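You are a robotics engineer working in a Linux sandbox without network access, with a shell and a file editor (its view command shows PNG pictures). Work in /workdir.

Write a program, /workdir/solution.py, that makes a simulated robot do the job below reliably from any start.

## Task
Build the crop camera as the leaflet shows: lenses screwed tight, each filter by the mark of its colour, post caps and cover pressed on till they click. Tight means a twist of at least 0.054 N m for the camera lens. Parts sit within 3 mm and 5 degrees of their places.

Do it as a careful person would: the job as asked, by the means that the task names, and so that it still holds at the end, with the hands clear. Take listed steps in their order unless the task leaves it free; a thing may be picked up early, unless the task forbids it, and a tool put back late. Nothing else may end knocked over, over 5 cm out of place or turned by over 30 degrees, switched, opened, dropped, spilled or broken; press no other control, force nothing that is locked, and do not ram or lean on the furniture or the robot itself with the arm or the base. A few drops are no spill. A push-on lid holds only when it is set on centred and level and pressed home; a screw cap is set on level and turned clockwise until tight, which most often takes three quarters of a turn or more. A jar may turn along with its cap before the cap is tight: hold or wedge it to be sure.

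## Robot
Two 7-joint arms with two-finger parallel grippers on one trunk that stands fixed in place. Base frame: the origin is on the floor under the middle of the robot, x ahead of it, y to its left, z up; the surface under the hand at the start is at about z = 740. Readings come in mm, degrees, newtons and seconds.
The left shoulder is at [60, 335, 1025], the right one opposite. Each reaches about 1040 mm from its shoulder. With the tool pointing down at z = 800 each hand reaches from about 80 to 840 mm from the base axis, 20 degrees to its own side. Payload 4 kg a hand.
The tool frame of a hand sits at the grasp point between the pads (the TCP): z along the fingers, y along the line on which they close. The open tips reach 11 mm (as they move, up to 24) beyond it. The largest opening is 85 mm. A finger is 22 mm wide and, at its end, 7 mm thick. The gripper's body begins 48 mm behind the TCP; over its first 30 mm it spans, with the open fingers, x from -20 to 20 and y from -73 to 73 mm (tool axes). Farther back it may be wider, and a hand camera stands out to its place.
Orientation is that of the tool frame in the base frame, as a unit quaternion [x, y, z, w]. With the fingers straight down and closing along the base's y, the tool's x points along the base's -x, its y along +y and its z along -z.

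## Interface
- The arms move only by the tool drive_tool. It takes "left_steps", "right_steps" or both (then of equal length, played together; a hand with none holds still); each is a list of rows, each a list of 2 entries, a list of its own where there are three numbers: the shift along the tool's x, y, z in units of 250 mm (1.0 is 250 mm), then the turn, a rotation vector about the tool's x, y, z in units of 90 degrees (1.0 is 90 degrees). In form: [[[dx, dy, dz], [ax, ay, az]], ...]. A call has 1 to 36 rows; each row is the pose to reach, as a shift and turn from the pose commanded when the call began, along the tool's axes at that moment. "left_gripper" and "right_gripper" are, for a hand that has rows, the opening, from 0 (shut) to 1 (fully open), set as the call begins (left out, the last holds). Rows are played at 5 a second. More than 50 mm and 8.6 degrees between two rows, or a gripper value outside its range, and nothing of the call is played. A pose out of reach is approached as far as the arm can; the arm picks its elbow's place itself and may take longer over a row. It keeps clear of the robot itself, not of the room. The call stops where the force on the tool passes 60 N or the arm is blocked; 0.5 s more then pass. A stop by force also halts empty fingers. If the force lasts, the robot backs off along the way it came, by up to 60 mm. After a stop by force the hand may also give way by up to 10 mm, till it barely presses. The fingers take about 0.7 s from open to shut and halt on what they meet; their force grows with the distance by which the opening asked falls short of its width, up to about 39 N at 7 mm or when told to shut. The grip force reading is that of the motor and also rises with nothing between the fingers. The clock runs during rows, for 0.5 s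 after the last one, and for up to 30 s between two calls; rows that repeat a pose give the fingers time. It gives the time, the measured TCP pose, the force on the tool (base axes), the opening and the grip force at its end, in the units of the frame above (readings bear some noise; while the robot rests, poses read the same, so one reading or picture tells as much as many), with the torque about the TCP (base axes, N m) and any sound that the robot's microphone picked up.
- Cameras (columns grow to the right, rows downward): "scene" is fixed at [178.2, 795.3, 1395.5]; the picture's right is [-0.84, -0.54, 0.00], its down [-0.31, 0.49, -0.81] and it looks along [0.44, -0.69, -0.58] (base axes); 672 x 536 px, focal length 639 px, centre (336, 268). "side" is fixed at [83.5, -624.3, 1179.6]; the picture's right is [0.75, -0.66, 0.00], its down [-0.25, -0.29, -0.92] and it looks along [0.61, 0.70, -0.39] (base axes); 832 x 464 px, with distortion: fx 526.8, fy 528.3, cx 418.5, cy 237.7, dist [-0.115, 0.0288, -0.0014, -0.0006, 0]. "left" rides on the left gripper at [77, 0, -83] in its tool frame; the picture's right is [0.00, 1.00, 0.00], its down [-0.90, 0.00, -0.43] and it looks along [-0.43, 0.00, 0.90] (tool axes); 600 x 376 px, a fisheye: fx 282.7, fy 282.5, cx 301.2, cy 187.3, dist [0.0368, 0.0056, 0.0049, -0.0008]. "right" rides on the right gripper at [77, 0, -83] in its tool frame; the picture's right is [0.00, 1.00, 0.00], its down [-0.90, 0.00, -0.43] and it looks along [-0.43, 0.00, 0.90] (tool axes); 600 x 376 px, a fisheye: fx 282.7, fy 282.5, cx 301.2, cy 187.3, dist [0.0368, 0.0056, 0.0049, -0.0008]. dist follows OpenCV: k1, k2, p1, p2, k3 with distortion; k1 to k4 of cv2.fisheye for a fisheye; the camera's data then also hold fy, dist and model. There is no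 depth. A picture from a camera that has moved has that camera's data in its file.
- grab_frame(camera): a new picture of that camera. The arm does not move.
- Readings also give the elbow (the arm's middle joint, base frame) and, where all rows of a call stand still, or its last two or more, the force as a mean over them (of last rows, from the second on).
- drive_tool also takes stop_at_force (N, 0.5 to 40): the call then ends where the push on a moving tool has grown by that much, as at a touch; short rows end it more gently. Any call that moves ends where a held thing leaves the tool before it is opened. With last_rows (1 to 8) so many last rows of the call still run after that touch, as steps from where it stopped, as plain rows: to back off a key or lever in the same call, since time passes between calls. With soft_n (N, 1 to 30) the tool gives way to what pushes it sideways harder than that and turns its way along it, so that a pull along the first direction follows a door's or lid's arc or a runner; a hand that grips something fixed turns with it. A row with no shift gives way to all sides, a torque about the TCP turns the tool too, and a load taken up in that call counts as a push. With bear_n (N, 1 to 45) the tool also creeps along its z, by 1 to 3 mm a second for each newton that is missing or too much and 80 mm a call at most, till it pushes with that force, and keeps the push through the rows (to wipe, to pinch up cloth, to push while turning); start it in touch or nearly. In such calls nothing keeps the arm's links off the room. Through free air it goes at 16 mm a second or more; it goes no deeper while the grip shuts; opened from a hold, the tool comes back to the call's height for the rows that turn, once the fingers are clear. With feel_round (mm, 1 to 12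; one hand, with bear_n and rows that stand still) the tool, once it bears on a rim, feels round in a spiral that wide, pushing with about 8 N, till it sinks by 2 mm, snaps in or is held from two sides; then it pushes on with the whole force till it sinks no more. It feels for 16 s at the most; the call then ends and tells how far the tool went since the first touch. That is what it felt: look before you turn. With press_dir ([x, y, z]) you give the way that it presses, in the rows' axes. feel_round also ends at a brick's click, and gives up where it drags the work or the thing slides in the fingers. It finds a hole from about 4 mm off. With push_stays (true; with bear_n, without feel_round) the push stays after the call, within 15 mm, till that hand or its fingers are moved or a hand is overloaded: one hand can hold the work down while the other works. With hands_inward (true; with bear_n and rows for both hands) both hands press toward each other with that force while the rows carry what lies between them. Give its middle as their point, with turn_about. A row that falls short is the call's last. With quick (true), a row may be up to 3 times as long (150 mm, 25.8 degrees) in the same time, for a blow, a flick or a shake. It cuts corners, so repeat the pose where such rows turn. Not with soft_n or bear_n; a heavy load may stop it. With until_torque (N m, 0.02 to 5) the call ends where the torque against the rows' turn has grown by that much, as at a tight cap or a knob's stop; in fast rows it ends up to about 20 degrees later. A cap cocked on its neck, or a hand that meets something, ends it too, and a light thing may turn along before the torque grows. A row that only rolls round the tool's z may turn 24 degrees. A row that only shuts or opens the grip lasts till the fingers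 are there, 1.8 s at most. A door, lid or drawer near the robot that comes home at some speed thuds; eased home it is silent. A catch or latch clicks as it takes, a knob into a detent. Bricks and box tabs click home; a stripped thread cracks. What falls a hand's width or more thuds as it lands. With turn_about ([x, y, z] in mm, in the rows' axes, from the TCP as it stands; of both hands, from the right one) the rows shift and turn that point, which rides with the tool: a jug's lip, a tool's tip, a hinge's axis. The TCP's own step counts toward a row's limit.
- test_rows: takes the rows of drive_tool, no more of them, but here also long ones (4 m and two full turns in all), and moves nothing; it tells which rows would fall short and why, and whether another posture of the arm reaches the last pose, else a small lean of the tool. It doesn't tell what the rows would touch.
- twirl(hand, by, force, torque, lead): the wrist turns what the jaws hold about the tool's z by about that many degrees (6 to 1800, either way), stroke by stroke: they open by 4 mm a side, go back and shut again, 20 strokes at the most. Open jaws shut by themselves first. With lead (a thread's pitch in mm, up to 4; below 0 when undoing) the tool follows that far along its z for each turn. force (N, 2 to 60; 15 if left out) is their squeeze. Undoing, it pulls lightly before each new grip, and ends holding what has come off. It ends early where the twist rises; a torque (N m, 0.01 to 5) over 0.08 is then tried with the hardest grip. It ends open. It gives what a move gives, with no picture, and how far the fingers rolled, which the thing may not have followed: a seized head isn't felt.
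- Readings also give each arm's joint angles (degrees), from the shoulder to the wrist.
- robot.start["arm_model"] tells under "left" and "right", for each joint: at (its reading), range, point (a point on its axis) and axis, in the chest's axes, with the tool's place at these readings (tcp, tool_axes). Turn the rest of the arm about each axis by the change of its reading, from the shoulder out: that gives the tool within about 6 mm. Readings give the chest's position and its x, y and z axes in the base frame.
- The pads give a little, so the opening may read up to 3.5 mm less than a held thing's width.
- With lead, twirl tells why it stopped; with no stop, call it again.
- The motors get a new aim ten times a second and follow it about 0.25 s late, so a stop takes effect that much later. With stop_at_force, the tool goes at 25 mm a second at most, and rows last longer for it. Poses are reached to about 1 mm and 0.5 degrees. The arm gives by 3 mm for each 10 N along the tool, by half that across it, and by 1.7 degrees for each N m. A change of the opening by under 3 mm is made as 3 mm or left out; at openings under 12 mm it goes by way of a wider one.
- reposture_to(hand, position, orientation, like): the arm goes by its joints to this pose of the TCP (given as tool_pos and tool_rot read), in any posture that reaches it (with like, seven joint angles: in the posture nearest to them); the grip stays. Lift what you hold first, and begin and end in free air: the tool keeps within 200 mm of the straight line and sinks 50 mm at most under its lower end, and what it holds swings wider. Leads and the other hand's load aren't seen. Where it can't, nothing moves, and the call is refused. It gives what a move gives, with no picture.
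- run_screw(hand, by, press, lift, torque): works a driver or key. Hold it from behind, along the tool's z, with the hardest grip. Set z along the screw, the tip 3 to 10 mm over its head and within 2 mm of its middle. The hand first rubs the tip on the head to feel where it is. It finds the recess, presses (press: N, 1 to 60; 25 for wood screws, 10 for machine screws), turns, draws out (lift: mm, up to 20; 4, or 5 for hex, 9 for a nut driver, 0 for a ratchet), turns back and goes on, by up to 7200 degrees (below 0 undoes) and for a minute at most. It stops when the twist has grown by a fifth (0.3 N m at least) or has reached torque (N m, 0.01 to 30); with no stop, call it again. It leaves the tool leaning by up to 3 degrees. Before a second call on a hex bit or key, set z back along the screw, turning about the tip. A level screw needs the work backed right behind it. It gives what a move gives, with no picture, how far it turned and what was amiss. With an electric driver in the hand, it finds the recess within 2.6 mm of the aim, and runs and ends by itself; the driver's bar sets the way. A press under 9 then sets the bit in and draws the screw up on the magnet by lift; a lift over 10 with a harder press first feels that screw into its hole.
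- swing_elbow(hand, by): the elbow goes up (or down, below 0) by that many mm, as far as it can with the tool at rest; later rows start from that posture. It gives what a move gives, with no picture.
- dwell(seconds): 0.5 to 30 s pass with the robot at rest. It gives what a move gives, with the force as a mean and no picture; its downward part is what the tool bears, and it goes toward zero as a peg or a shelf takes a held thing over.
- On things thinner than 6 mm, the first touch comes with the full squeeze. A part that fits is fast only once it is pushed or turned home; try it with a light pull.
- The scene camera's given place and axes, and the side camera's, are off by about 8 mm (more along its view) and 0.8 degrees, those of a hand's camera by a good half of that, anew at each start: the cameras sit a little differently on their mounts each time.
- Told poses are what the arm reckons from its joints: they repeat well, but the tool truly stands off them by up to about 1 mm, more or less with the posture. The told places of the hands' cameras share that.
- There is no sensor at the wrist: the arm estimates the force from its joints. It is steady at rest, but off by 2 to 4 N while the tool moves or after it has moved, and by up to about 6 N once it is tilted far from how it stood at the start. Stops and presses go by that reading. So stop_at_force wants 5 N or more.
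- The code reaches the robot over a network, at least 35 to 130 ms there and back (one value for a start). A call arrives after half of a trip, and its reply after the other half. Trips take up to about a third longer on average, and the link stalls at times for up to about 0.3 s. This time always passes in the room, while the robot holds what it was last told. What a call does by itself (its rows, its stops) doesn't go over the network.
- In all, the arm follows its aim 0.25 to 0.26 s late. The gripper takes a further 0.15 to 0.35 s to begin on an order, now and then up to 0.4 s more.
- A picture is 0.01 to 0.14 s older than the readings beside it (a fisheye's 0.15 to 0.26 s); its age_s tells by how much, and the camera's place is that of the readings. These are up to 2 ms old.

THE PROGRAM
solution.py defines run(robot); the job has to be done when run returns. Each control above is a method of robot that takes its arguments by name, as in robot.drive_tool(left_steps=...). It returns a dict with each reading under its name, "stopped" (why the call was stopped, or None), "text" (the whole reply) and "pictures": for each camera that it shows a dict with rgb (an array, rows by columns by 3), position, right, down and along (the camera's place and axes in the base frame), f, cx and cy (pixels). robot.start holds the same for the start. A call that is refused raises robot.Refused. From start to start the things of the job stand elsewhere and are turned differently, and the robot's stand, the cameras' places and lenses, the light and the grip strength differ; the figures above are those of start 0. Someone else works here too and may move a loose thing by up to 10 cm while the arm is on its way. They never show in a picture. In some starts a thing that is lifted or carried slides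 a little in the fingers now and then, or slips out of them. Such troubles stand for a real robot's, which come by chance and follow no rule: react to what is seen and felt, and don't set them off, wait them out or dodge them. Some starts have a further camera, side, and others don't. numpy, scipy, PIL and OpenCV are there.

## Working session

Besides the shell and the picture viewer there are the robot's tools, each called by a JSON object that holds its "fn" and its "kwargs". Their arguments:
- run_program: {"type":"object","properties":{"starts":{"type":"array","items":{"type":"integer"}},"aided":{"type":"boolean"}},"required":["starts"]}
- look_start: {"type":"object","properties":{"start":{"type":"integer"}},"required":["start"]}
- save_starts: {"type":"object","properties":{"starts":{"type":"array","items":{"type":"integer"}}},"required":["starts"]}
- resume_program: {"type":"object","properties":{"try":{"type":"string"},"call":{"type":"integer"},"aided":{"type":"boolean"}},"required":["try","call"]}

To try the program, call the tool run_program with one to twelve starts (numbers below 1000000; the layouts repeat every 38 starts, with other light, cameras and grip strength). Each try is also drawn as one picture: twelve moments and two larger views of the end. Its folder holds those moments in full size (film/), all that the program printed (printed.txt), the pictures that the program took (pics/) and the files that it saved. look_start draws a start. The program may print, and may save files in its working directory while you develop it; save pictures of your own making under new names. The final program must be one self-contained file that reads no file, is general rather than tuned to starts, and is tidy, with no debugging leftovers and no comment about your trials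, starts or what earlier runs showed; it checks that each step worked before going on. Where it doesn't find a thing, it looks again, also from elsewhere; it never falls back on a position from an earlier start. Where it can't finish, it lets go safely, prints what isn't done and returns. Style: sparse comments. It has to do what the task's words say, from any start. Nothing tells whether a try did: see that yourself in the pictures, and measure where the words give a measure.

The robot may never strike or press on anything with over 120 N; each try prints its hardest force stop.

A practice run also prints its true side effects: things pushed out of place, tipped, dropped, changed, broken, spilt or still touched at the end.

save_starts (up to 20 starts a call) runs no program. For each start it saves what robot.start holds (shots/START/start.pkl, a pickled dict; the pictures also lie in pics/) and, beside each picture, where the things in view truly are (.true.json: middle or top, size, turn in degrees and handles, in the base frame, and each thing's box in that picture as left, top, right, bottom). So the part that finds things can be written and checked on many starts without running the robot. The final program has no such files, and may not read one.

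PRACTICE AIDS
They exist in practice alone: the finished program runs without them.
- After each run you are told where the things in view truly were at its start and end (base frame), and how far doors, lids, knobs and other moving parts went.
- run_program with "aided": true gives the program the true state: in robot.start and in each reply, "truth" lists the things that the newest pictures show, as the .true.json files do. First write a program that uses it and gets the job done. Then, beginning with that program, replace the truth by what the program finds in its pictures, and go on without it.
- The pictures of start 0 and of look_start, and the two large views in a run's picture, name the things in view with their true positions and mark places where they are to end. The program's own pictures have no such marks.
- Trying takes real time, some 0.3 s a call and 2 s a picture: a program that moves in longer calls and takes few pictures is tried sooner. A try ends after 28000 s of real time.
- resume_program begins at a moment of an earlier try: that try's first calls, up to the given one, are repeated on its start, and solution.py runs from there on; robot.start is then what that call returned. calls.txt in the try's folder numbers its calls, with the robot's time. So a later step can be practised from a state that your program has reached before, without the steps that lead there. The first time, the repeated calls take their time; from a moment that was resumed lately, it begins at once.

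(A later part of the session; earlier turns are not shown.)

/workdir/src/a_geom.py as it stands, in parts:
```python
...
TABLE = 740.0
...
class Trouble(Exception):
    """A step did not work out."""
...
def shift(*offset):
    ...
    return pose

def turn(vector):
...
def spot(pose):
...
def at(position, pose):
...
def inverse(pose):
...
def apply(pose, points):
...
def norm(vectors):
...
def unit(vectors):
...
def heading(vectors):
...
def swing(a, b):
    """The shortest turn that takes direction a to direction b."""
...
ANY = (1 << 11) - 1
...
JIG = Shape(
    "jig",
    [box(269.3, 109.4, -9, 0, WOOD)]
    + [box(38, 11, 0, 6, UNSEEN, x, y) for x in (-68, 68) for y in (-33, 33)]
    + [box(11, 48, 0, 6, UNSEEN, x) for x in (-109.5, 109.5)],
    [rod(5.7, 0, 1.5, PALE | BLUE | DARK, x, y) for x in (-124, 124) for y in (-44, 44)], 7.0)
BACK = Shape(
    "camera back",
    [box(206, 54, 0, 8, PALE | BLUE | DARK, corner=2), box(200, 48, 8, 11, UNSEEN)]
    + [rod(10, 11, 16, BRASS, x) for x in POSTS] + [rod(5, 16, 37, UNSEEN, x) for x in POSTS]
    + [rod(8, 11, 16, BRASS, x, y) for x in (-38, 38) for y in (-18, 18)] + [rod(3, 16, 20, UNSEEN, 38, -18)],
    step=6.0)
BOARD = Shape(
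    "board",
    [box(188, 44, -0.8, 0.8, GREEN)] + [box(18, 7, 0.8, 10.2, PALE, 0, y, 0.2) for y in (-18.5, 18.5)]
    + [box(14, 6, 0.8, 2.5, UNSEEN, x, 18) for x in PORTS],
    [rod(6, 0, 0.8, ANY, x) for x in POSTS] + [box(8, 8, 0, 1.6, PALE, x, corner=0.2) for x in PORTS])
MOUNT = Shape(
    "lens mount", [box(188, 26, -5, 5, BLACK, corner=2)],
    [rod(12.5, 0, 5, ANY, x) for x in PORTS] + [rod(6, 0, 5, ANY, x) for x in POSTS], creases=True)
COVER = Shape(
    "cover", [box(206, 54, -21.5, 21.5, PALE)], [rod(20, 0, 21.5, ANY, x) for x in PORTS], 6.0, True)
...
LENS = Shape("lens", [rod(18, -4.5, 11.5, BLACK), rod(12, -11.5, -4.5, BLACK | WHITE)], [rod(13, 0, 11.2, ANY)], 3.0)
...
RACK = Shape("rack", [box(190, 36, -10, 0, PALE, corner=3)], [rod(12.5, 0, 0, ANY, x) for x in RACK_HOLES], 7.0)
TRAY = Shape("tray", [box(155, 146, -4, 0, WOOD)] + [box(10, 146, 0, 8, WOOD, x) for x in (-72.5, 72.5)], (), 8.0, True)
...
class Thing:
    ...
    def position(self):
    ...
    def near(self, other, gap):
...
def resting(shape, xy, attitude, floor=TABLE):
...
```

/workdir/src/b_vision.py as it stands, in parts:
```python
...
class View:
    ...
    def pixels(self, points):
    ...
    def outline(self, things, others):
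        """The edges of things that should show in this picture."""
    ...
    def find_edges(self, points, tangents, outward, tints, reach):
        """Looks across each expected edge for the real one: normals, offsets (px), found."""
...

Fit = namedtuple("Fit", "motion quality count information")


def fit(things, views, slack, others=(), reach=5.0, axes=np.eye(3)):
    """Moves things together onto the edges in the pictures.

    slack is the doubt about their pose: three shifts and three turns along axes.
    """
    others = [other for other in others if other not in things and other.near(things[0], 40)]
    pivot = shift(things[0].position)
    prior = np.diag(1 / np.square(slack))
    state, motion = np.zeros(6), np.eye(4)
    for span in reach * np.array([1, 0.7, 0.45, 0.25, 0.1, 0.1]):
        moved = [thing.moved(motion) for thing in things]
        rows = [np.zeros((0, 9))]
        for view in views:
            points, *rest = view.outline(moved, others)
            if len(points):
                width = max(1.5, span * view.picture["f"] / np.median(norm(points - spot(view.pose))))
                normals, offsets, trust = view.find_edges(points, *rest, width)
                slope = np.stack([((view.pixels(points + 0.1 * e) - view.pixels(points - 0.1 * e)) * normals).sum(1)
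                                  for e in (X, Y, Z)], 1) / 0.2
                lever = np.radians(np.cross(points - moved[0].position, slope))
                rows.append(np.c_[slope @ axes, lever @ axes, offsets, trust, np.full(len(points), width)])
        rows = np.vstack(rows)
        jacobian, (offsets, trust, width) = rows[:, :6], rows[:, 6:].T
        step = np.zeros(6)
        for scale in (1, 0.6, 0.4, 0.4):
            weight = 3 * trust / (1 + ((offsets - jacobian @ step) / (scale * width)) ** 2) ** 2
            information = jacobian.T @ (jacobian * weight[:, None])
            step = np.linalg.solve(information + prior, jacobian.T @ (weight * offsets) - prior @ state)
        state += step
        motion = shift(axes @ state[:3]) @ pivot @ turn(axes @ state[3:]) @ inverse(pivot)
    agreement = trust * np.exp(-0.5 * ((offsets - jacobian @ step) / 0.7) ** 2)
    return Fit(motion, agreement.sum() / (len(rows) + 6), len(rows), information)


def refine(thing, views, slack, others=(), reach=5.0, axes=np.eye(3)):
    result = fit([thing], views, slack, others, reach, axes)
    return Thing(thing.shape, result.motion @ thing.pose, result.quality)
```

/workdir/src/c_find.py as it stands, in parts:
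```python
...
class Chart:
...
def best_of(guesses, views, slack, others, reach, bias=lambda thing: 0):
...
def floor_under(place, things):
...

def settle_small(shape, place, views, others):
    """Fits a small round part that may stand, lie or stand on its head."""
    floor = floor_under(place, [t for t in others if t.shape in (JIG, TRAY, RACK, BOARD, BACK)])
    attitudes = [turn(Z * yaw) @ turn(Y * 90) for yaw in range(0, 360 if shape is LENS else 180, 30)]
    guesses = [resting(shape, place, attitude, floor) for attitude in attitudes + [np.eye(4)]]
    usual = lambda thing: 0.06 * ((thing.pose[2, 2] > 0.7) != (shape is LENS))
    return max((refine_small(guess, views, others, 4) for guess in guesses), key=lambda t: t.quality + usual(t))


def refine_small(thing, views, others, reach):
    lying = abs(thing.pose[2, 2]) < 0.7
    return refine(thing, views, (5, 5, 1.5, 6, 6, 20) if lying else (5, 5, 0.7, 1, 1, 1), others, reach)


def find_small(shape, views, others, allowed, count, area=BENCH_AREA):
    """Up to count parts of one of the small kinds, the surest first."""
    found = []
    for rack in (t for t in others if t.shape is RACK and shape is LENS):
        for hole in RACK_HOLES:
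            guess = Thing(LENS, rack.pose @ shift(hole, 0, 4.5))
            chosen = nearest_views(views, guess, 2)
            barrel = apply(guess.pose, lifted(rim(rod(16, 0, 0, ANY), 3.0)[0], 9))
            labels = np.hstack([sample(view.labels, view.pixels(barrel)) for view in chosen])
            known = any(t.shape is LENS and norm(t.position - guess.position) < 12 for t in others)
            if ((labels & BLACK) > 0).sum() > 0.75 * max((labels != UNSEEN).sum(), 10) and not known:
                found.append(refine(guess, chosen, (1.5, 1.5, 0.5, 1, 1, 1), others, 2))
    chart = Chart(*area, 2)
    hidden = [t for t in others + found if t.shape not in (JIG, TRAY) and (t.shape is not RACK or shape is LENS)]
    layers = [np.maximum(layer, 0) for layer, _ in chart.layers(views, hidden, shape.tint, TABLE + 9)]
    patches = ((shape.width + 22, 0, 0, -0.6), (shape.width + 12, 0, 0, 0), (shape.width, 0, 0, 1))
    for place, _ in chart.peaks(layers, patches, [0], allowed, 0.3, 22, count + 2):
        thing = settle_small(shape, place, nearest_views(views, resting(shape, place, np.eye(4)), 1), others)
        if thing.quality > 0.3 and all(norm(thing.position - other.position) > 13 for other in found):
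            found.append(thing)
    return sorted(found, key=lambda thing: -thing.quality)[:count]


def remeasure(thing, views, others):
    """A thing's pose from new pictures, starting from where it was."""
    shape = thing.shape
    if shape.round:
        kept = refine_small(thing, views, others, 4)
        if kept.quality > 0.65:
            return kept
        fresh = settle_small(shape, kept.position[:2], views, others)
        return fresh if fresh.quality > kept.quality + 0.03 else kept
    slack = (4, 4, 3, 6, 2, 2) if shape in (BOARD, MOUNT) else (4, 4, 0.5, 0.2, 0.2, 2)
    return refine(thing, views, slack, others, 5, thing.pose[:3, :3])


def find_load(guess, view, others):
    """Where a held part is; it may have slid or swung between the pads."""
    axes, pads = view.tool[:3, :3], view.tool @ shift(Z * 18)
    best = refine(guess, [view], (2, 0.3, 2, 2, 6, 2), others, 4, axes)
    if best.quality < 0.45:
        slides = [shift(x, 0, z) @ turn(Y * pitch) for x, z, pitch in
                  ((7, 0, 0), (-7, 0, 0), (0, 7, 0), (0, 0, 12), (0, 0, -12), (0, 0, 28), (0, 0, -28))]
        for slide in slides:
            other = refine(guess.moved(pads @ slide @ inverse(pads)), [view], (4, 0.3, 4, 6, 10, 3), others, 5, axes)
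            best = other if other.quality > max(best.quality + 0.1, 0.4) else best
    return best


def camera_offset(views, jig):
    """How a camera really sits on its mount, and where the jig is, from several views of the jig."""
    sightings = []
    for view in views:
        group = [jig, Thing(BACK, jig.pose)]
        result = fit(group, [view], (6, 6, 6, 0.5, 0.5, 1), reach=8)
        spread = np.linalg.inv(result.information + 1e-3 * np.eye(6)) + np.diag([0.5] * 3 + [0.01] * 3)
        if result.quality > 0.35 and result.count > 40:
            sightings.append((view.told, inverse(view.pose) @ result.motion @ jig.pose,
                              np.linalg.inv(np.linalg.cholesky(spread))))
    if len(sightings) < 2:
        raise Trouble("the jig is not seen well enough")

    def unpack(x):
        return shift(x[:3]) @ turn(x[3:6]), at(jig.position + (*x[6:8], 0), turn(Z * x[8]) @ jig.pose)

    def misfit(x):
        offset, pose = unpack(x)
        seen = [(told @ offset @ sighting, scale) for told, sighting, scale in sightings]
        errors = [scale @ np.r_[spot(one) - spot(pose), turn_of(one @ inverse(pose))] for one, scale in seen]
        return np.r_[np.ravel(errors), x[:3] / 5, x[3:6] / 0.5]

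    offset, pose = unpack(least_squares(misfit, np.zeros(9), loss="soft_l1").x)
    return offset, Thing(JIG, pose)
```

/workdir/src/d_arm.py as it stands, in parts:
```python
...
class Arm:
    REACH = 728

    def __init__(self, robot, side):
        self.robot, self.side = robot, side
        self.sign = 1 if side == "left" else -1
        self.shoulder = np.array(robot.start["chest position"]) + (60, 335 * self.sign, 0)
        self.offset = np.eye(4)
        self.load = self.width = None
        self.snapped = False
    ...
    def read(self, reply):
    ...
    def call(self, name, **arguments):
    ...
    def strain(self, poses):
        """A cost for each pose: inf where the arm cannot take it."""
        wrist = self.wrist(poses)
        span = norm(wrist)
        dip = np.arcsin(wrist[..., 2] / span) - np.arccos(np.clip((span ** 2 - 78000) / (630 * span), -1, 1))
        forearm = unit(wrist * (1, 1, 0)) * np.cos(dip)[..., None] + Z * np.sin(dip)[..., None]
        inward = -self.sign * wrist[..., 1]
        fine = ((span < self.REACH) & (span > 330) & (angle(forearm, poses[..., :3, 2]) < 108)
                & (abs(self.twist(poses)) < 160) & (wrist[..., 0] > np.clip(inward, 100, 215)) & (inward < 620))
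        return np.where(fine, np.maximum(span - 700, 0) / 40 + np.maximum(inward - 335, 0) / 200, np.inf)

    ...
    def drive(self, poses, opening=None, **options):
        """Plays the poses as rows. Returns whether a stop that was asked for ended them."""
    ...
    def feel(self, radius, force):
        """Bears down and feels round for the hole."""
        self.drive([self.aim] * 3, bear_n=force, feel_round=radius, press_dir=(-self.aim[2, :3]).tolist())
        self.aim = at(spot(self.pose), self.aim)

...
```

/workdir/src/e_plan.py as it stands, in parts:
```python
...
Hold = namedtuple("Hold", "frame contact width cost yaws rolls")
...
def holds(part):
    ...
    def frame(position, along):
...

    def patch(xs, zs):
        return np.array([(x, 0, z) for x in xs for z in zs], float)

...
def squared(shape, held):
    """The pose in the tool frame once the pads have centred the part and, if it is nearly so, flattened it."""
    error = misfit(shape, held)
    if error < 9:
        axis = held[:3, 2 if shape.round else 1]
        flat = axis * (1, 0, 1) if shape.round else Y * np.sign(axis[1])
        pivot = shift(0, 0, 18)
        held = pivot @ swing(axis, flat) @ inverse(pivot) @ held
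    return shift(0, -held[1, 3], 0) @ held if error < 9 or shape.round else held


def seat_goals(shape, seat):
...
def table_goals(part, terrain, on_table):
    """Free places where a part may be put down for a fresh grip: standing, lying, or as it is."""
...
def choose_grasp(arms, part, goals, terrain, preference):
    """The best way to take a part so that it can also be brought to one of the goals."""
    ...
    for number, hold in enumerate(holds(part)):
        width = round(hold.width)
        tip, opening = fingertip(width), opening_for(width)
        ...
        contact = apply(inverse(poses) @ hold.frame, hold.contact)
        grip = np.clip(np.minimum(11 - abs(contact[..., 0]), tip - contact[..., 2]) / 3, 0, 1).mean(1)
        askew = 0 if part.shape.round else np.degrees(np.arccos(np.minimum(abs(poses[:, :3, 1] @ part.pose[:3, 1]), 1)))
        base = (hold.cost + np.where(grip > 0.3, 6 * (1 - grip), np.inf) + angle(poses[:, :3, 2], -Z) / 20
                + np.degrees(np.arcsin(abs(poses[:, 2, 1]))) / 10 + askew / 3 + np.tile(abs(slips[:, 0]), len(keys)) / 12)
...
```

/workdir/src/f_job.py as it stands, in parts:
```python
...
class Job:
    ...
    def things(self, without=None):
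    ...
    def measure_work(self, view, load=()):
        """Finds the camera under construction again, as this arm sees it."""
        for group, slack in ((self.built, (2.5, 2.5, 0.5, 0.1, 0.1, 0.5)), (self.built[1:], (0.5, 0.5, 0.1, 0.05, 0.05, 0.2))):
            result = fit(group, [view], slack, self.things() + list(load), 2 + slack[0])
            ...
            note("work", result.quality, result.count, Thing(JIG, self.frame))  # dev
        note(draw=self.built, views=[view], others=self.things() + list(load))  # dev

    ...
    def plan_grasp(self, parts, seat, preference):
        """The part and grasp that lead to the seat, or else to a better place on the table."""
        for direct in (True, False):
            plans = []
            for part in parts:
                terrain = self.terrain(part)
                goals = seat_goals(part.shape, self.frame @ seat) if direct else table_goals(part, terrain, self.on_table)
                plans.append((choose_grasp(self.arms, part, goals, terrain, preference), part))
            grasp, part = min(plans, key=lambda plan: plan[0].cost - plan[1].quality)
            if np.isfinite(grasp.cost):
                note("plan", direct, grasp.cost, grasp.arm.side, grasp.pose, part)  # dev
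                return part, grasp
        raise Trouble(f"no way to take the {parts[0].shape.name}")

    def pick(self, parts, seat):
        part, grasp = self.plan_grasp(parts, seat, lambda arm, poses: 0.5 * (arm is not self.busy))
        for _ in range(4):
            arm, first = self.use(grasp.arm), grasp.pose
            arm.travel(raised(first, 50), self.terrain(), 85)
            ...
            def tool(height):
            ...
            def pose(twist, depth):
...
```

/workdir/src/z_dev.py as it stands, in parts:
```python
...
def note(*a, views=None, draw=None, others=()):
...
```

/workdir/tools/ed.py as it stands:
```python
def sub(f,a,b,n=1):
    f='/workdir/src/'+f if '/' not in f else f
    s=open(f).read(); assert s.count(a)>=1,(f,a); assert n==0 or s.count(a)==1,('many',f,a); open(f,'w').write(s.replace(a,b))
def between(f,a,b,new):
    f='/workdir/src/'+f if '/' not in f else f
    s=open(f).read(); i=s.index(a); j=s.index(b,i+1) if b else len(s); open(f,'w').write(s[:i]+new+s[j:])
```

View /workdir/v/a.png

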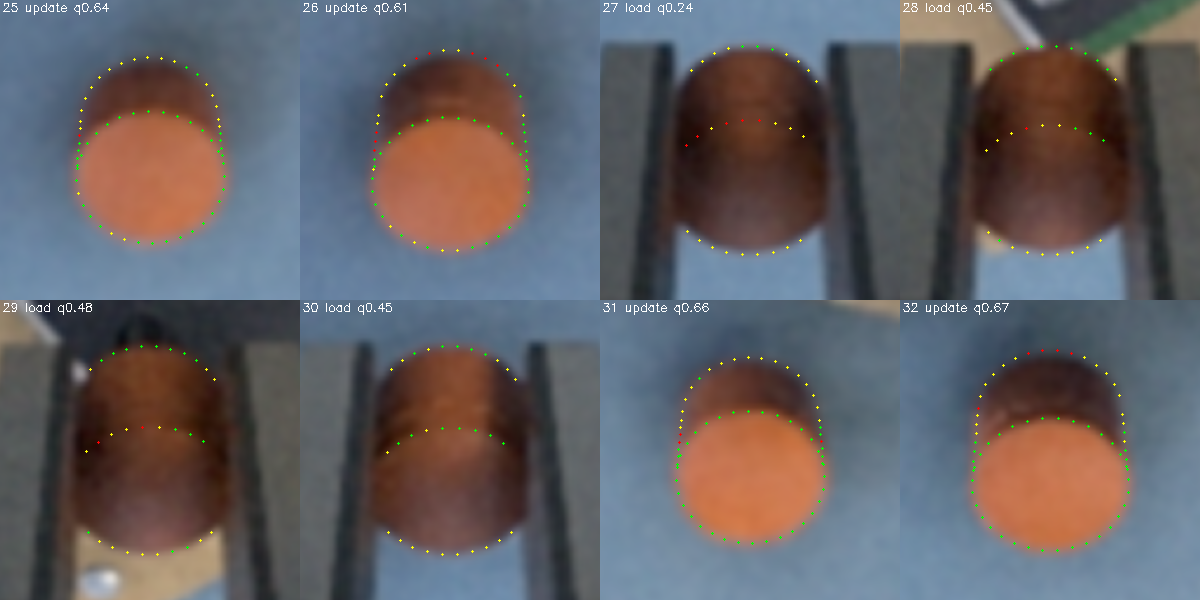

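```bash
cd /workdir && cut -c1-230 runs/015_start4/log.txt | sed -n '18,85p'; grep -n "TROUBLE\|UNSURE" runs/015_start6/log.txt | cut -c1-200; tail -1 runs/015_start6/log.txt | cut -c1-60
```

```text
      <leaflet q0.39 865.2,105.4,742.1 t61 y-93>
      <cover q0.70 899.9,-357.8,762.0 t0 y177 | ERR -0.1,0.2,0.0 t0 y-3>
      <rack q0.63 659.4,-324.9,749.5 t0 y90>
      <board q0.66 777.1,133.0,745.2 t0 y81 | ERR 0.1,-0.0,0.2 t0 y81>
      <lens mount q0.66 490.6,132.1,744.8 t4 y129 | ERR -0.4,0.1,-0.2 t0 y129>
      <tray q0.56 651.8,234.1,743.4 t0 y90>
      <green filter q0.74 511.6,-319.6,745.6 t1 y72 | ERR -0.4,-0.6,-0.4 t0 y-63>
      <red filter q0.75 499.2,-162.1,745.2 t1 y22 | ERR 0.2,-0.1,-0.8 t0 y-77>
      <purple filter q0.73 673.9,-520.9,745.6 t0 y81 | ERR -0.1,0.1,-0.4 t0 y-130>
      <yellow filter q0.51 491.3,-210.9,745.5 t1 y54 | ERR 0.3,0.1,-0.5 t0 y-87>
      <post cap q0.68 539.7,-95.2,746.5 t0 y10 | ERR 0.7,-0.2,-0.5 t0 y-117>
      <post cap q0.61 561.8,-136.8,746.6 t0 y36 | ERR 0.8,0.2,-0.4 t0 y-71>
      <lens q0.57 624.4,-334.5,748.8 t78 y81 | ERR -2.6,4.5,-0.2 t90 y-9>
      <lens q0.54 754.7,-507.7,748.5 t87 y160 | ERR -0.3,-0.7,-0.5 t90 y157>
      <lens q0.51 626.1,-379.7,748.9 t97 y145 | ERR 0.1,0.3,-0.1 t90 y145>
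      <lens q0.45 692.2,-285.5,748.5 t89 y-156 | ERR -0.8,-0.5,-0.5 t90 y-159> 
    plan True 9.79 left [774.8,133.2,767.2 yaw -99 tilt 6 roll 6] <board q0.66 777.1,133.0,745.2 t0 y81 | ERR 0.1,-0.0,0.2 t0 y81> 
#27 63s l pick/travel 20 [732.4,90.9,834.4 yaw -173 tilt 3 roll 3] F -2,-2,-0 op 85.1 q 19,69,3,27,-5,83,-24 
#28 66s l pick/travel 12 [769.7,134.8,817.1 yaw -99 tilt 6 roll 6] F -3,0,1 op 85.1 q 19,69,14,31,-12,75,-93 
    update <board q0.72 776.9,133.2,745.5 t0 y81 | ERR -0.1,0.2,0.5 t0 y81> S12
    plan True 9.94 left [774.7,133.5,767.4 yaw -99 tilt 6 roll 6] <board q0.72 776.9,133.2,745.5 t0 y81 | ERR -0.1,0.2,0.5 t0 y81> 
#30 68s l attempt/pick 5 [772.5,134.7,789.6 yaw -100 tilt 6 roll 6] F -1,0,1 op 85.1 q  
    update <board q0.67 777.0,132.9,745.4 t1 y81 | ERR -0.0,-0.1,0.4 t0 y81> S13
#32 70s l pick/move 5 [772.4,133.7,789.7 yaw -100 tilt 6 roll 6] F -2,0,0 op 62.3 q  
#33 72s l pick/creep 8 [774.3,134.0,767.1 yaw -100 tilt 6 roll 6] F -1,-1,0 op 62.3 q  
#34 74s l pick/grip 1 [774.4,133.5,767.6 yaw -100 tilt 6 roll 6] F -3,1,0 op 7.1 q  
#35 76s l pick/grip 1 [774.3,133.5,767.5 yaw -99 tilt 6 roll 6] F -2,-0,-0 op 62.1 q  
    TROUBLE the board is not in the fingers 
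#36 77s l recover/move 4 [770.5,134.6,812.4 yaw -99 tilt 6 roll 6] F -2,-1,2 op 62.1 q  
    plan True 9.98 left [774.7,133.2,767.4 yaw -99 tilt 6 roll 6] <board q0.67 777.0,132.9,745.4 t1 y81 | ERR -0.0,-0.1,0.4 t0 y81> 
#37 78s l pick/travel 3 [769.9,134.0,817.2 yaw -99 tilt 6 roll 6] F -1,0,0 op 85.1 q 19,69,14,31,-12,75,-93 
    update <board q0.11 776.0,132.6,750.3 t7 y81 | ERR -1.0,-0.4,5.3 t0 y81> S14
#39 80s l look_at/travel 5 [709.3,102.9,890.3 yaw -99 tilt 15 roll 0] F -2,0,0 op 85.1 q 29,69,21,20,-4,96,-102 
    stock
      <leaflet q0.39 865.2,105.4,742.1 t61 y-93>
      <cover q0.70 899.9,-357.8,762.0 t0 y177 | ERR -0.1,0.2,0.0 t0 y-3>
      <rack q0.63 659.4,-324.9,749.5 t0 y90>
      <lens mount q0.66 490.6,132.1,744.8 t4 y129 | ERR -0.4,0.1,-0.2 t0 y129>
      <tray q0.56 651.8,234.1,743.4 t0 y90>
      <green filter q0.74 511.6,-319.6,745.6 t1 y72 | ERR -0.4,-0.6,-0.4 t0 y-63>
      <red filter q0.75 499.2,-162.1,745.2 t1 y22 | ERR 0.2,-0.1,-0.8 t0 y-77>
      <purple filter q0.73 673.9,-520.9,745.6 t0 y81 | ERR -0.1,0.1,-0.4 t0 y-130>
      <yellow filter q0.51 491.3,-210.9,745.5 t1 y54 | ERR 0.3,0.1,-0.5 t0 y-87>
      <post cap q0.68 539.7,-95.2,746.5 t0 y10 | ERR 0.7,-0.2,-0.5 t0 y-117>
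      <post cap q0.61 561.8,-136.8,746.6 t0 y36 | ERR 0.8,0.2,-0.4 t0 y-71>
      <lens q0.57 624.4,-334.5,748.8 t78 y81 | ERR -2.6,4.5,-0.2 t90 y-9>
      <lens q0.54 754.7,-507.7,748.5 t87 y160 | ERR -0.3,-0.7,-0.5 t90 y157>
      <lens q0.51 626.1,-379.7,748.9 t97 y145 | ERR 0.1,0.3,-0.1 t90 y145>
      <lens q0.45 692.2,-285.5,748.5 t89 y-156 | ERR -0.8,-0.5,-0.5 t90 y-159>
      <board q0.77 794.3,130.0,744.6 t0 y81 | ERR 0.3,-0.0,-0.4 t0 y81> 
    TROUBLE the board is not where it was 
    TROUBLE no way to take the board 
#41 85s l look_around/travel 20 [606.6,194.8,935.6 yaw 110 tilt 7 roll 5] F -2,-0,-1 op 85.1 q 8,46,-14,60,11,83,49 
#42 89s l look_around/travel 14 [545.2,250.7,963.2 yaw 20 tilt 12 roll -0] F 0,-2,-0 op 85.1 q -14,43,-40,70,18,85,137 
#44 92s l look_around/travel 14 [582.0,349.8,959.8 yaw 110 tilt 15 roll -0] F -2,-1,-0 op 85.1 q -25,33,-22,82,-3,63,77 
#46 96s l look_around/travel 15 [679.1,245.1,955.7 yaw -160 tilt 20 roll 0] F -3,-0,-1 op 85.1 q 20,36,13,78,3,50,-32 
#48 99s l park/travel 12 [379.4,449.4,1000.7 yaw -127 tilt 0 roll -0] F -0,-0,0 op 85.1 q -0,7,23,108,-3,65,-29 
#49 102s r look_around/travel 11 [544.6,-249.8,962.1 yaw -20 tilt 12 roll 0] F 0,1,0 op 85.1 q -23,52,-67,70,37,92,123 
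#51 105s r look_around/travel 14 [581.8,-349.5,959.7 yaw -110 tilt 15 roll -0] F 0,1,-0 op 85.1 q -39,41,-52,82,19,65,60 
#53 109s r look_around/travel 15 [679.1,-244.7,955.6 yaw 160 tilt 20 roll 0] F 1,2,-1 op 85.1 q 5,36,-14,77,25,53,-48 
    update <cover q0.65 899.9,-357.6,762.0 t0 y177 | ERR -0.1,0.4,-0.0 t0 y-3> S21
    update <rack q0.63 659.8,-324.9,749.3 t0 y90> S21
    update <lens mount q0.74 490.6,132.0,743.9 t1 y129 | ERR -0.4,0.0,-1.1 t0 y129> S21
    update <tray q0.60 651.5,235.0,743.3 t0 y90> S21
    update <green filter q0.73 511.9,-319.3,744.8 t1 y46 | ERR -0.1,-0.3,-1.2 t0 y-63> S21
    update <red filter q0.77 498.9,-161.4,745.2 t2 y34 | ERR -0.1,0.6,-0.8 t0 y-77> S21
    update <purple filter q0.71 674.1,-522.2,745.4 t1 y68 | ERR 0.1,-1.2,-0.6 t0 y-130> S21
    update <yellow filter q0.70 490.4,-210.5,745.5 t1 y38 | ERR -0.6,0.5,-0.5 t0 y-87> S21
92:    TROUBLE left arm: stopped in row 3 (left hand): it sank and bears again, or is held from two sides; the commanded pose is now the measured one 
158:    TROUBLE left arm: stopped in row 3 (left hand): it sank and bears again, or is held from two sides; the commanded pose is now the measured one 
162:    TROUBLE left arm: stopped in row 9 (left hand): the held thing left the tool; the commanded pose is now the measured one 
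193:    TROUBLE left arm: stopped in row 3 (left hand): it sank and bears again, or is held from two sides; the commanded pose is now the measured one 
264:    TROUBLE left arm: stopped in row 3 (left hand): it sank and bears again, or is held from two sides; the commanded pose is now the measured one 
300:    TROUBLE left arm: stopped in row 3 (left hand): it sank and bears again, or is held from two sides; the commanded pose is now the measured one 
336:    TROUBLE left arm: stopped in row 3 (left hand): it sank and bears again, or is held from two sides; the commanded pose is now the measured one 
402:    TROUBLE left arm: stopped in row 4 (left hand): the arm was blocked (hand on something outside); the commanded pose is now the measured one 
417:    TROUBLE the post cap does not click 
432:    TROUBLE the post cap does not click 
436:END sim 506 real 669 cpu 30 ['#64 TROUBLE left arm: stopped in row 3 (left hand): it sank and bears again, or is held from two sides; the commanded pose is now the measured one', '#106 TROUBLE lef
END sim 506 real 669 cpu 30 ['#64 TROUBLE left arm: stopped 
```

```bash
cd /workdir && python3 - <<'E'
exec(open('tools/ed.py').read())
between('b_vision.py','Fit = namedtuple','def refine','''Fit = namedtuple("Fit", "motion quality count information")


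def fit(things, views, slack, others=(), reach=5.0, axes=np.eye(3)):
    """Moves things together onto the edges in the pictures.

    slack is the doubt about their pose: three shifts and three turns along axes.
    A seventh unknown is how far outlines seem to swell in the light at hand.
    """
    others = [other for other in others if other not in things and other.near(things[0], 40)]
    pivot = shift(things[0].position)
    prior = np.diag(1 / np.square([*slack, 0.3]))
    state, motion = np.zeros(7), np.eye(4)
    for span in reach * np.array([1, 0.7, 0.45, 0.25, 0.1, 0.1]):
        moved = [thing.moved(motion) for thing in things]
        rows = [np.zeros((0, 10))]
        for view in views:
            points, tangents, outward, tints = view.outline(moved, others)
            if len(points):
                width = max(1.5, span * view.picture["f"] / np.median(norm(points - spot(view.pose))))
                normals, offsets, trust = view.find_edges(points, tangents, outward, tints, width)
                slope = np.stack([((view.pixels(points + 0.1 * e) - view.pixels(points - 0.1 * e)) * normals).sum(1)
                                  for e in (X, Y, Z)], 1) / 0.2
                lever = np.radians(np.cross(points - moved[0].position, slope))
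                swell = tints != ANY
                rows.append(np.c_[slope @ axes, lever @ axes, swell, offsets - swell * state[6], trust,
                                  np.full(len(points), width)])
        rows = np.vstack(rows)
        jacobian, (offsets, trust, width) = rows[:, :7], rows[:, 7:].T
        step = np.zeros(7)
        for scale in (1, 0.6, 0.4, 0.4):
            weight = 2 * trust / (1 + ((offsets - jacobian @ step) / (scale * width)) ** 2) ** 2
            information = jacobian.T @ (jacobian * weight[:, None])
            step = np.linalg.solve(information + prior, jacobian.T @ (weight * offsets) - prior @ state)
        state += step
        motion = shift(axes @ state[:3]) @ pivot @ turn(axes @ state[3:6]) @ inverse(pivot)
    agreement = trust * np.exp(-0.5 * ((offsets - jacobian @ step + np.clip(
        abs(state[6]) - 0.5, 0, 9) * np.sign(state[6]) * jacobian[:, 6]) / 0.7) ** 2)
    return Fit(motion, agreement.sum() / (len(rows) + 6), len(rows), information)


''')
sub('c_find.py','np.linalg.inv(result.information + 1e-3 * np.eye(6)) +','np.linalg.inv(result.information + np.diag([1e-3] * 6 + [10]))[:6, :6] +')
sub('c_find.py','''at(jig.position + (*x[6:8], 0), turn(Z * x[8]) @ jig.pose)''','''on_jig(at(jig.position + (*x[6:8], 0), turn(Z * x[8]) @ jig.pose))''')
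sub('c_find.py','''def camera_offset(views, jig):''','''def on_jig(pose):
    """The pose, made level and brought to the height of the jig's plate."""
    return shift(spot(pose)[:2], TABLE - JIG.bottom) @ turn(Z * heading(pose[:, 0]))


def camera_offset(views, jig):''')
between('c_find.py','def settle_small','def find_small','''def settle_small(shape, place, views, others):
    """Fits a small round part that may stand, lie, or lean on something."""
    floor = floor_under(place, [t for t in others if t.shape in (JIG, TRAY, RACK, BOARD, BACK, MOUNT)])
    attitudes = [turn(Z * yaw) @ turn(Y * 90) for yaw in range(0, 360 if shape is LENS else 180, 30)]
    guesses = [resting(shape, place, attitude, floor) for attitude in attitudes + [np.eye(4)]]
    usual = lambda thing: 0.06 * ((thing.pose[2, 2] > 0.7) != (shape is LENS))
    best = max((refine_small(guess, views, others, 4) for guess in guesses), key=lambda t: t.quality + usual(t))
    if best.quality > 0.7 or best.pose[2, 2] > 0.7:
        return best
    yaws = heading(best.pose[:, 2]) + np.array([0, 180])
    leaning = [resting(shape, best.position[:2], turn(Z * yaw) @ turn(Y * tilt)) for yaw in yaws for tilt in (72, 105)]
    other = best_of(leaning, views, (4, 4, 0.7, 4, 4, 15), others, 4)
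    return other if other.quality > best.quality + 0.06 else best


def refine_small(thing, views, others, reach):
    lying = abs(thing.pose[2, 2]) < 0.7
    return refine(thing, views, (5, 5, 0.3, 0.3, 0.3, 20 if lying else 0.3), others, reach)


''')
between('c_find.py','def find_load','def on_jig','''def find_load(guess, view, others):
    """Where a held part is; it may have slid or swung between the pads."""
    axes, pads = view.tool[:3, :3], view.tool @ shift(Z * 18)
    slack = (0.8, 0.3, 0.8, 0.5, 0.7, 0.5) if guess.shape.round else (2, 0.3, 1, 2, 4, 1)
    best = refine(guess, [view], slack, others, 4, axes)
    if best.quality < 0.4:
        slides = [shift(x, 0, z) @ turn(Y * pitch) for x, z, pitch in
                  ((0, 0, 0), (6, 0, 0), (-6, 0, 0), (0, 6, 0), (0, 0, 12), (0, 0, -12), (0, 0, 28), (0, 0, -28))]
        for slide in slides:
            other = refine(guess.moved(pads @ slide @ inverse(pads)), [view], (3, 0.3, 2, 3, 8, 2), others, 5, axes)
            best = other if other.quality > max(best.quality + 0.12, 0.4) else best
    return best


''')
sub('c_find.py','''        if kept.quality > 0.65:
            return kept
        fresh = settle_small(shape, kept.position[:2], views, others)
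        return fresh if fresh.quality > kept.quality + 0.03 else kept''','''        if kept.quality > 0.55 and kept.pose[2, 2] > 0.7:
            return kept
        fresh = settle_small(shape, kept.position[:2], views, others)
        return fresh if fresh.quality > kept.quality - 0.03 * (kept.pose[2, 2] < 0.7) else kept''')
sub('d_arm.py','''        self.drive([self.aim] * 3, bear_n=force, feel_round=radius, press_dir=(-self.aim[2, :3]).tolist())
''','''        self.call("drive_tool", **{self.side + "_steps": [[[0, 0, 0], [0, 0, 0]]] * 3},
                  bear_n=force, feel_round=radius, press_dir=(-self.aim[2, :3]).tolist())
''')
sub('d_arm.py','REACH = 728','REACH = 732')
sub('d_arm.py','np.maximum(span - 700, 0) / 40','np.maximum(span - 705, 0) ** 2 / 500')
between('f_job.py','        for group, slack in ((self.built','        note(draw=self.built','''        for group, play in ((self.built, 2.5), (self.built[1:], 0.4)):
            result = fit(group, [view], (play, play, 0.2, 0.05, 0.05, play / 5), self.things() + list(load), 2 + play)
            if result.quality > 0.25:
                motion = on_jig(result.motion @ self.frame) @ inverse(self.frame)
                for thing in group:
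                    thing.pose = motion @ thing.pose
            note("work", result.quality, result.count, Thing(JIG, self.frame))  # dev
''')
between('f_job.py','        for direct in (True, False):','    def pick','''        plans = []
        for detour in (0, 5):
            for part in parts:
                if min((plan[0] for plan in plans), default=np.inf) > 6 or not detour:
                    terrain = self.terrain(part)
                    goals = table_goals(part, terrain, self.on_table) if detour else seat_goals(part.shape, self.frame @ seat)
                    grasp = choose_grasp(self.arms, part, goals, terrain, preference)
                    plans.append((grasp.cost + detour - part.quality, part, grasp))
                    note("plan", detour, grasp.cost, grasp.arm and grasp.arm.side, grasp.pose)  # dev
        cost, part, grasp = min(plans, key=lambda plan: plan[0])
        if not np.isfinite(cost):
            raise Trouble(f"no way to take the {part.shape.name}")
        return part, grasp

''')
# per-pad contact, connector holds
between('e_plan.py','    def patch(xs, zs):','def misfit','''    def patch(xs, zs, width):
        return np.array([(x, y, z) for y in (-width / 2, width / 2) for x in xs for z in zs], float)

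    if shape.round:
        body = shape.solids[0]
        middle = apply(part.pose, Z * (body.top + body.bottom) / 2)
        line = np.linspace(-1, 1, 7) * ((body.top - body.bottom) / 2 - 1.5)
        if abs(axis[2]) > 0.7:
            upright = at(middle, swing(Z, axis * np.sign(axis[2])))
            return [Hold(upright, patch([0], line, 0), shape.width, 0, range(0, 360, 15), [0])]
        ends = frame(part.position, unit(np.cross(axis, Z)))
        return [Hold(frame(middle, axis), patch(line, [0], 0), shape.width, 0, (0, 180), (0, 8, -8, 16, -16)),
                Hold(ends, patch((-3, 0, 3), (0, 2, 4), 0), shape.top - shape.bottom, 2, (0, 180), [0])]
    stations, height, levels = {
        BOARD: ([0], 5, (-3, -1, 1, 3)),
        MOUNT: ([25, -25, 38, -38, 55, -55, 75, -75], 0, (-3, -1, 1, 3)),
        COVER: ([0, 25, -25, 50, -50, 75, -75], 8, (-6, 0, 6, 12))}[shape]
    own = float(np.degrees(np.arcsin(part.pose[2, 1])))
    rolls = sorted({0, -own, *(sign * roll - own for roll in (6, 12, 18, 24) for sign in (1, -1))})
    found = [Hold(part.pose @ shift(x, 0, height), patch((-6, 0, 6), levels, shape.width), shape.width,
                  abs(x) / 40, (0, 180), rolls) for x in stations]
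    return found + [Hold(part.pose @ shift(0, y, 6) @ turn(Z * 90), patch((-2, 2), (-2, 0, 2), 18), 18, 5, (0, 180), [0])
                    for y in (-18.5, 18.5) if shape is BOARD]


''')
sub('e_plan.py','''tip - contact[..., 2]) / 3, 0, 1).mean(1)
        askew = 0 if part.shape.round else np.degrees(np.arccos(np.minimum(abs(poses[:, :3, 1] @ part.pose[:3, 1]), 1)))''','''tip - contact[..., 2]) / 3, 0, 1)
        grip = grip.reshape(len(poses), 2, -1).mean(2).min(1)
        askew = np.degrees(np.arccos(np.minimum(abs(poses[:, :3, 1] @ hold.frame[:3, 1]), 1))) * (not part.shape.round)''')
sub('e_plan.py','''    error = misfit(shape, held)
    if error < 9:''','''    error = misfit(shape, held)
    if error < 9:''')
E
python3 tools/build.py && python3 tools/t4.py 38 2>&1 | cut -c1-150 | tail -42
```

```text
1620 lines
      <tray q0.53 600.0,434.1,744.0 t0 y90>
      <green filter q0.31 386.0,-144.8,753.6 t73 y-142 | ERR 3.0,2.2,7.6 t0 y-127>
      <red filter q0.84 513.8,53.4,746.0 t0 y154 | ERR 0.8,-0.6,-0.0 t0 y7>
      <purple filter q0.67 412.9,-229.0,746.0 t0 y-8 | ERR -0.1,-1.0,-0.0 t0 y-161>
      <yellow filter q0.53 467.7,-49.8,745.9 t0 y60 | ERR -0.3,0.2,-0.1 t0 y-84>
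      <post cap q0.75 468.4,144.8,747.0 t0 y91 | ERR 0.4,-0.2,-0.0 t0 y137>
      <post cap q0.70 536.7,160.7,747.0 t0 y130 | ERR 0.7,-0.3,-0.0 t0 y108>
      <lens q0.71 658.8,-113.1,748.8 t90 y-122 | ERR -0.2,-0.1,-0.2 t90 y-122>
      <lens q0.67 611.0,-147.6,754.3 t0 y-124 | ERR 1.0,0.4,0.3 t0 y-90>
      <lens q0.63 534.1,-73.8,749.7 t83 y-118 | ERR 0.1,0.2,0.7 t90 y-120>
      <lens q0.42 825.0,5.3,748.8 t90 y-160 | ERR 166.0,118.3,-0.2 t90 y-122> 
10.6001615524292
    plan 0 2.05 left [488.5,300.1,763.2 yaw -79 tilt 0 roll 0] 
0.2
    plan 0 4.66 left [722.8,450.5,771.6 yaw 40 tilt 5 roll -4] 
1.2
    plan 0 1.60 left [468.4,144.8,766.7 yaw 90 tilt 0 roll 0] 
    plan 0 1.57 left [536.7,160.7,766.7 yaw 0 tilt 0 roll 0] 
0.9
    plan 0 1.60 left [536.7,160.7,766.7 yaw 0 tilt 0 roll 0] 
0.4
    plan 0 6.13 right [665.1,-103.1,768.4 yaw -122 tilt 15 roll 0] 
    plan 0 3.77 left [610.3,-144.9,777.2 yaw -75 tilt 8 roll -0] 
    plan 0 3.72 left [539.5,-63.8,768.3 yaw -118 tilt 15 roll -0] 
    plan 0 inf None None 
1.4
    plan 0 5.20 right [665.1,-103.1,768.4 yaw -122 tilt 15 roll 0] 
    plan 0 3.98 right [609.7,-149.9,777.2 yaw -120 tilt 8 roll -0] 
    plan 0 inf None None 
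1.0
    plan 0 5.04 right [665.1,-103.1,768.4 yaw -122 tilt 15 roll 0] 
    plan 0 inf None None 
0.3
    plan 0 inf None None 
    plan 5 inf None None 
Traceback (most recent call last):
  File "/workdir/tools/t4.py", line 17, in <module>
    part,g=job.plan_grasp([t for t in job.loose if t.shape is sh],seat,lambda a,p:0)
           ~~~~~~~~~~~~~~^^^^^^^^^^^^^^^^^^^^^^^^^^^^^^^^^^^^^^^^^^^^^^^^^^^^^^^^^^^
  File "/workdir/src/f_job.py", line 158, in plan_grasp
    raise Trouble(f"no way to take the {part.shape.name}")
Trouble: no way to take the lens
```

{"fn": "run_program", "kwargs": {"starts": [0,4,6], "aided": true}}

```text
start 0: the program ran to its end; ended at 656 s after 328 calls; force stops 0; side effects: none; picture: runs/016_start0/film.png
truly, at the start (base frame, mm): four-sensor board middle [489.0, 300.0, 745.0], turned -79.0 degrees; lens mount middle [703.0, 432.0, 751.0], turned -140.0 degrees; band filter middle [383.0, -147.0, 746.0], turned -127.0 degrees; band filter middle [513.0, 54.0, 746.0], turned 7.0 degrees; band filter middle [413.0, -228.0, 746.0], turned -161.0 degrees; band filter middle [468.0, -50.0, 746.0], turned -84.0 degrees; camera lens middle [616.0, 3.0, 751.0], turned -66.0 degrees; camera lens middle [659.0, -113.0, 749.0], turned -122.0 degrees; camera lens middle [610.0, -148.0, 754.0], turned -90.0 degrees; camera lens middle [534.0, -74.0, 749.0], turned -120.0 degrees; post cap middle [536.0, 161.0, 747.0], turned 108.0 degrees; post cap middle [468.0, 145.0, 747.0], turned 137.0 degrees; camera cover middle [836.0, -173.0, 762.0], turned 107.0 degrees; camera back middle [610.0, 150.0, 767.0], turned -90.0 degrees
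truly, at the end (base frame, mm): four-sensor board middle [610.0, 150.0, 770.0], turned -90.0 degrees; lens mount middle [610.0, 149.0, 772.0], turned -90.0 degrees; band filter middle [383.0, -147.0, 746.0], turned -127.0 degrees; band filter middle [513.0, 54.0, 746.0], turned 7.0 degrees; band filter middle [413.0, -228.0, 746.0], turned -161.0 degrees; band filter middle [468.0, -50.0, 746.0], turned -84.0 degrees; camera lens middle [616.0, 3.0, 751.0], turned -66.0 degrees; camera lens middle [610.0, 130.0, 782.0], turned -149.0 degrees; camera lens middle [610.0, 206.0, 782.0], turned -69.0 degrees; camera lens middle [610.0, 168.0, 782.0], turned -162.0 degrees; post cap middle [610.0, 235.0, 784.0], turned 127.0 degrees; post cap middle [610.0, 63.0, 784.0], turned 126.0 degrees; camera cover middle [836.0, -173.0, 762.0], turned 107.0 degrees
Stopped: no way to take the lens. Not done: lenses, filters, cover.
The hand could not be cleared: right arm: out of reach.

start 4: the program ran to its end; ended at 651 s after 354 calls; force stops 0; side effects: cc lens0 is still touched; picture: runs/016_start4/film.png
truly, at the start (base frame, mm): four-sensor board middle [777.0, 133.0, 745.0], turned 81.0 degrees; lens mount middle [491.0, 132.0, 745.0], turned 129.0 degrees; band filter middle [512.0, -319.0, 746.0], turned -63.0 degrees; band filter middle [499.0, -162.0, 746.0], turned -77.0 degrees; band filter middle [674.0, -521.0, 746.0], turned -130.0 degrees; band filter middle [491.0, -211.0, 746.0], turned -87.0 degrees; camera lens middle [693.0, -285.0, 749.0], turned -159.0 degrees; camera lens middle [627.0, -339.0, 749.0], turned -9.0 degrees; camera lens middle [626.0, -380.0, 749.0], turned 145.0 degrees; camera lens middle [755.0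, -507.0, 749.0], turned 157.0 degrees; post cap middle [539.0, -95.0, 747.0], turned -117.0 degrees; post cap middle [561.0, -137.0, 747.0], turned -71.0 degrees; camera cover middle [900.0, -358.0, 762.0], turned -3.0 degrees; camera back middle [660.0, -50.0, 767.0], turned -90.0 degrees
truly, at the end (base frame, mm): four-sensor board middle [657.0, -47.0, 809.0], turned -89.0 degrees; lens mount middle [657.0, -47.0, 810.0], turned 91.0 degrees; band filter middle [512.0, -319.0, 746.0], turned -63.0 degrees; band filter middle [499.0, -162.0, 746.0], turned -77.0 degrees; band filter middle [674.0, -521.0, 746.0], turned -130.0 degrees; band filter middle [491.0, -211.0, 746.0], turned -87.0 degrees; camera lens middle [656.0, -29.0, 824.0], turned 174.0 degrees; camera lens middle [655.0, 9.0, 821.0], turned -122.0 degrees; camera lens middle [626.0, -380.0, 749.0], turned 145.0 degrees; camera lens middle [755.0, -507.0, 749.0], turned 157.0 degrees; post cap middle [655.0, 38.0, 823.0], turned -107.0 degrees; post cap middle [658.0, -134.0, 821.0], turned -69.0 degrees; camera cover middle [900.0, -358.0, 762.0], turned -3.0 degrees; camera back middle [657.0, -47.0, 806.0], turned -89.0 degrees; camera leaflet middle [961.0, 100.0, 873.0], turned -93.0 degrees
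Stopped: right arm: out of reach. Not done: lenses, filters, cover.
The hand could not be cleared: right arm: out of reach.

start 6: the program ran to its end; ended at 482 s after 273 calls; force stops 0; side effects: none; picture: runs/016_start6/film.png
truly, at the start (base frame, mm): four-sensor board middle [773.0, 282.0, 745.0], turned -83.0 degrees; lens mount middle [398.0, 331.0, 745.0], turned -30.0 degrees; band filter middle [428.0, -178.0, 746.0], turned 129.0 degrees; band filter middle [486.0, 11.0, 746.0], turned 136.0 degrees; band filter middle [428.0, -237.0, 746.0], turned -49.0 degrees; band filter middle [584.0, -32.0, 746.0], turned -77.0 degrees; camera lens middle [660.0, -108.0, 754.0], turned -90.0 degrees; camera lens middle [660.0, -153.0, 754.0], turned -90.0 degrees; camera lens middle [625.0, -169.0, 749.0], turned -115.0 degrees; camera lens middle [613.0, -287.0, 749.0], turned 103.0 degrees; post cap middle [579.0, 88.0, 747.0], turned 145.0 degrees; post cap middle [530.0, -6.0, 747.0], turned -83.0 degrees; camera cover middle [783.0, -129.0, 762.0], turned -111.0 degrees; camera back middle [660.0, 100.0, 767.0], turned -90.0 degrees
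truly, at the end (base frame, mm): four-sensor board middle [660.0, 100.0, 770.0], turned -90.0 degrees; lens mount middle [660.0, 100.0, 772.0], turned 90.0 degrees; band filter middle [428.0, -178.0, 746.0], turned 129.0 degrees; band filter middle [486.0, 11.0, 746.0], turned 136.0 degrees; band filter middle [428.0, -237.0, 746.0], turned -49.0 degrees; band filter middle [584.0, -32.0, 746.0], turned -77.0 degrees; camera lens middle [660.0, -108.0, 754.0], turned -90.0 degrees; camera lens middle [660.0, -153.0, 754.0], turned -90.0 degrees; camera lens middle [625.0, -169.0, 749.0], turned -115.0 degrees; camera lens middle [613.0, -287.0, 749.0], turned 103.0 degrees; post cap middle [655.0, -53.0, 747.0], turned 158.0 degrees; post cap middle [660.0, 185.0, 784.0], turned -58.0 degrees; camera cover middle [783.0, -129.0, 762.0], turned -111.0 degrees
Stopped: the post cap does not click. Not done: post caps, lenses, filters, cover.
```

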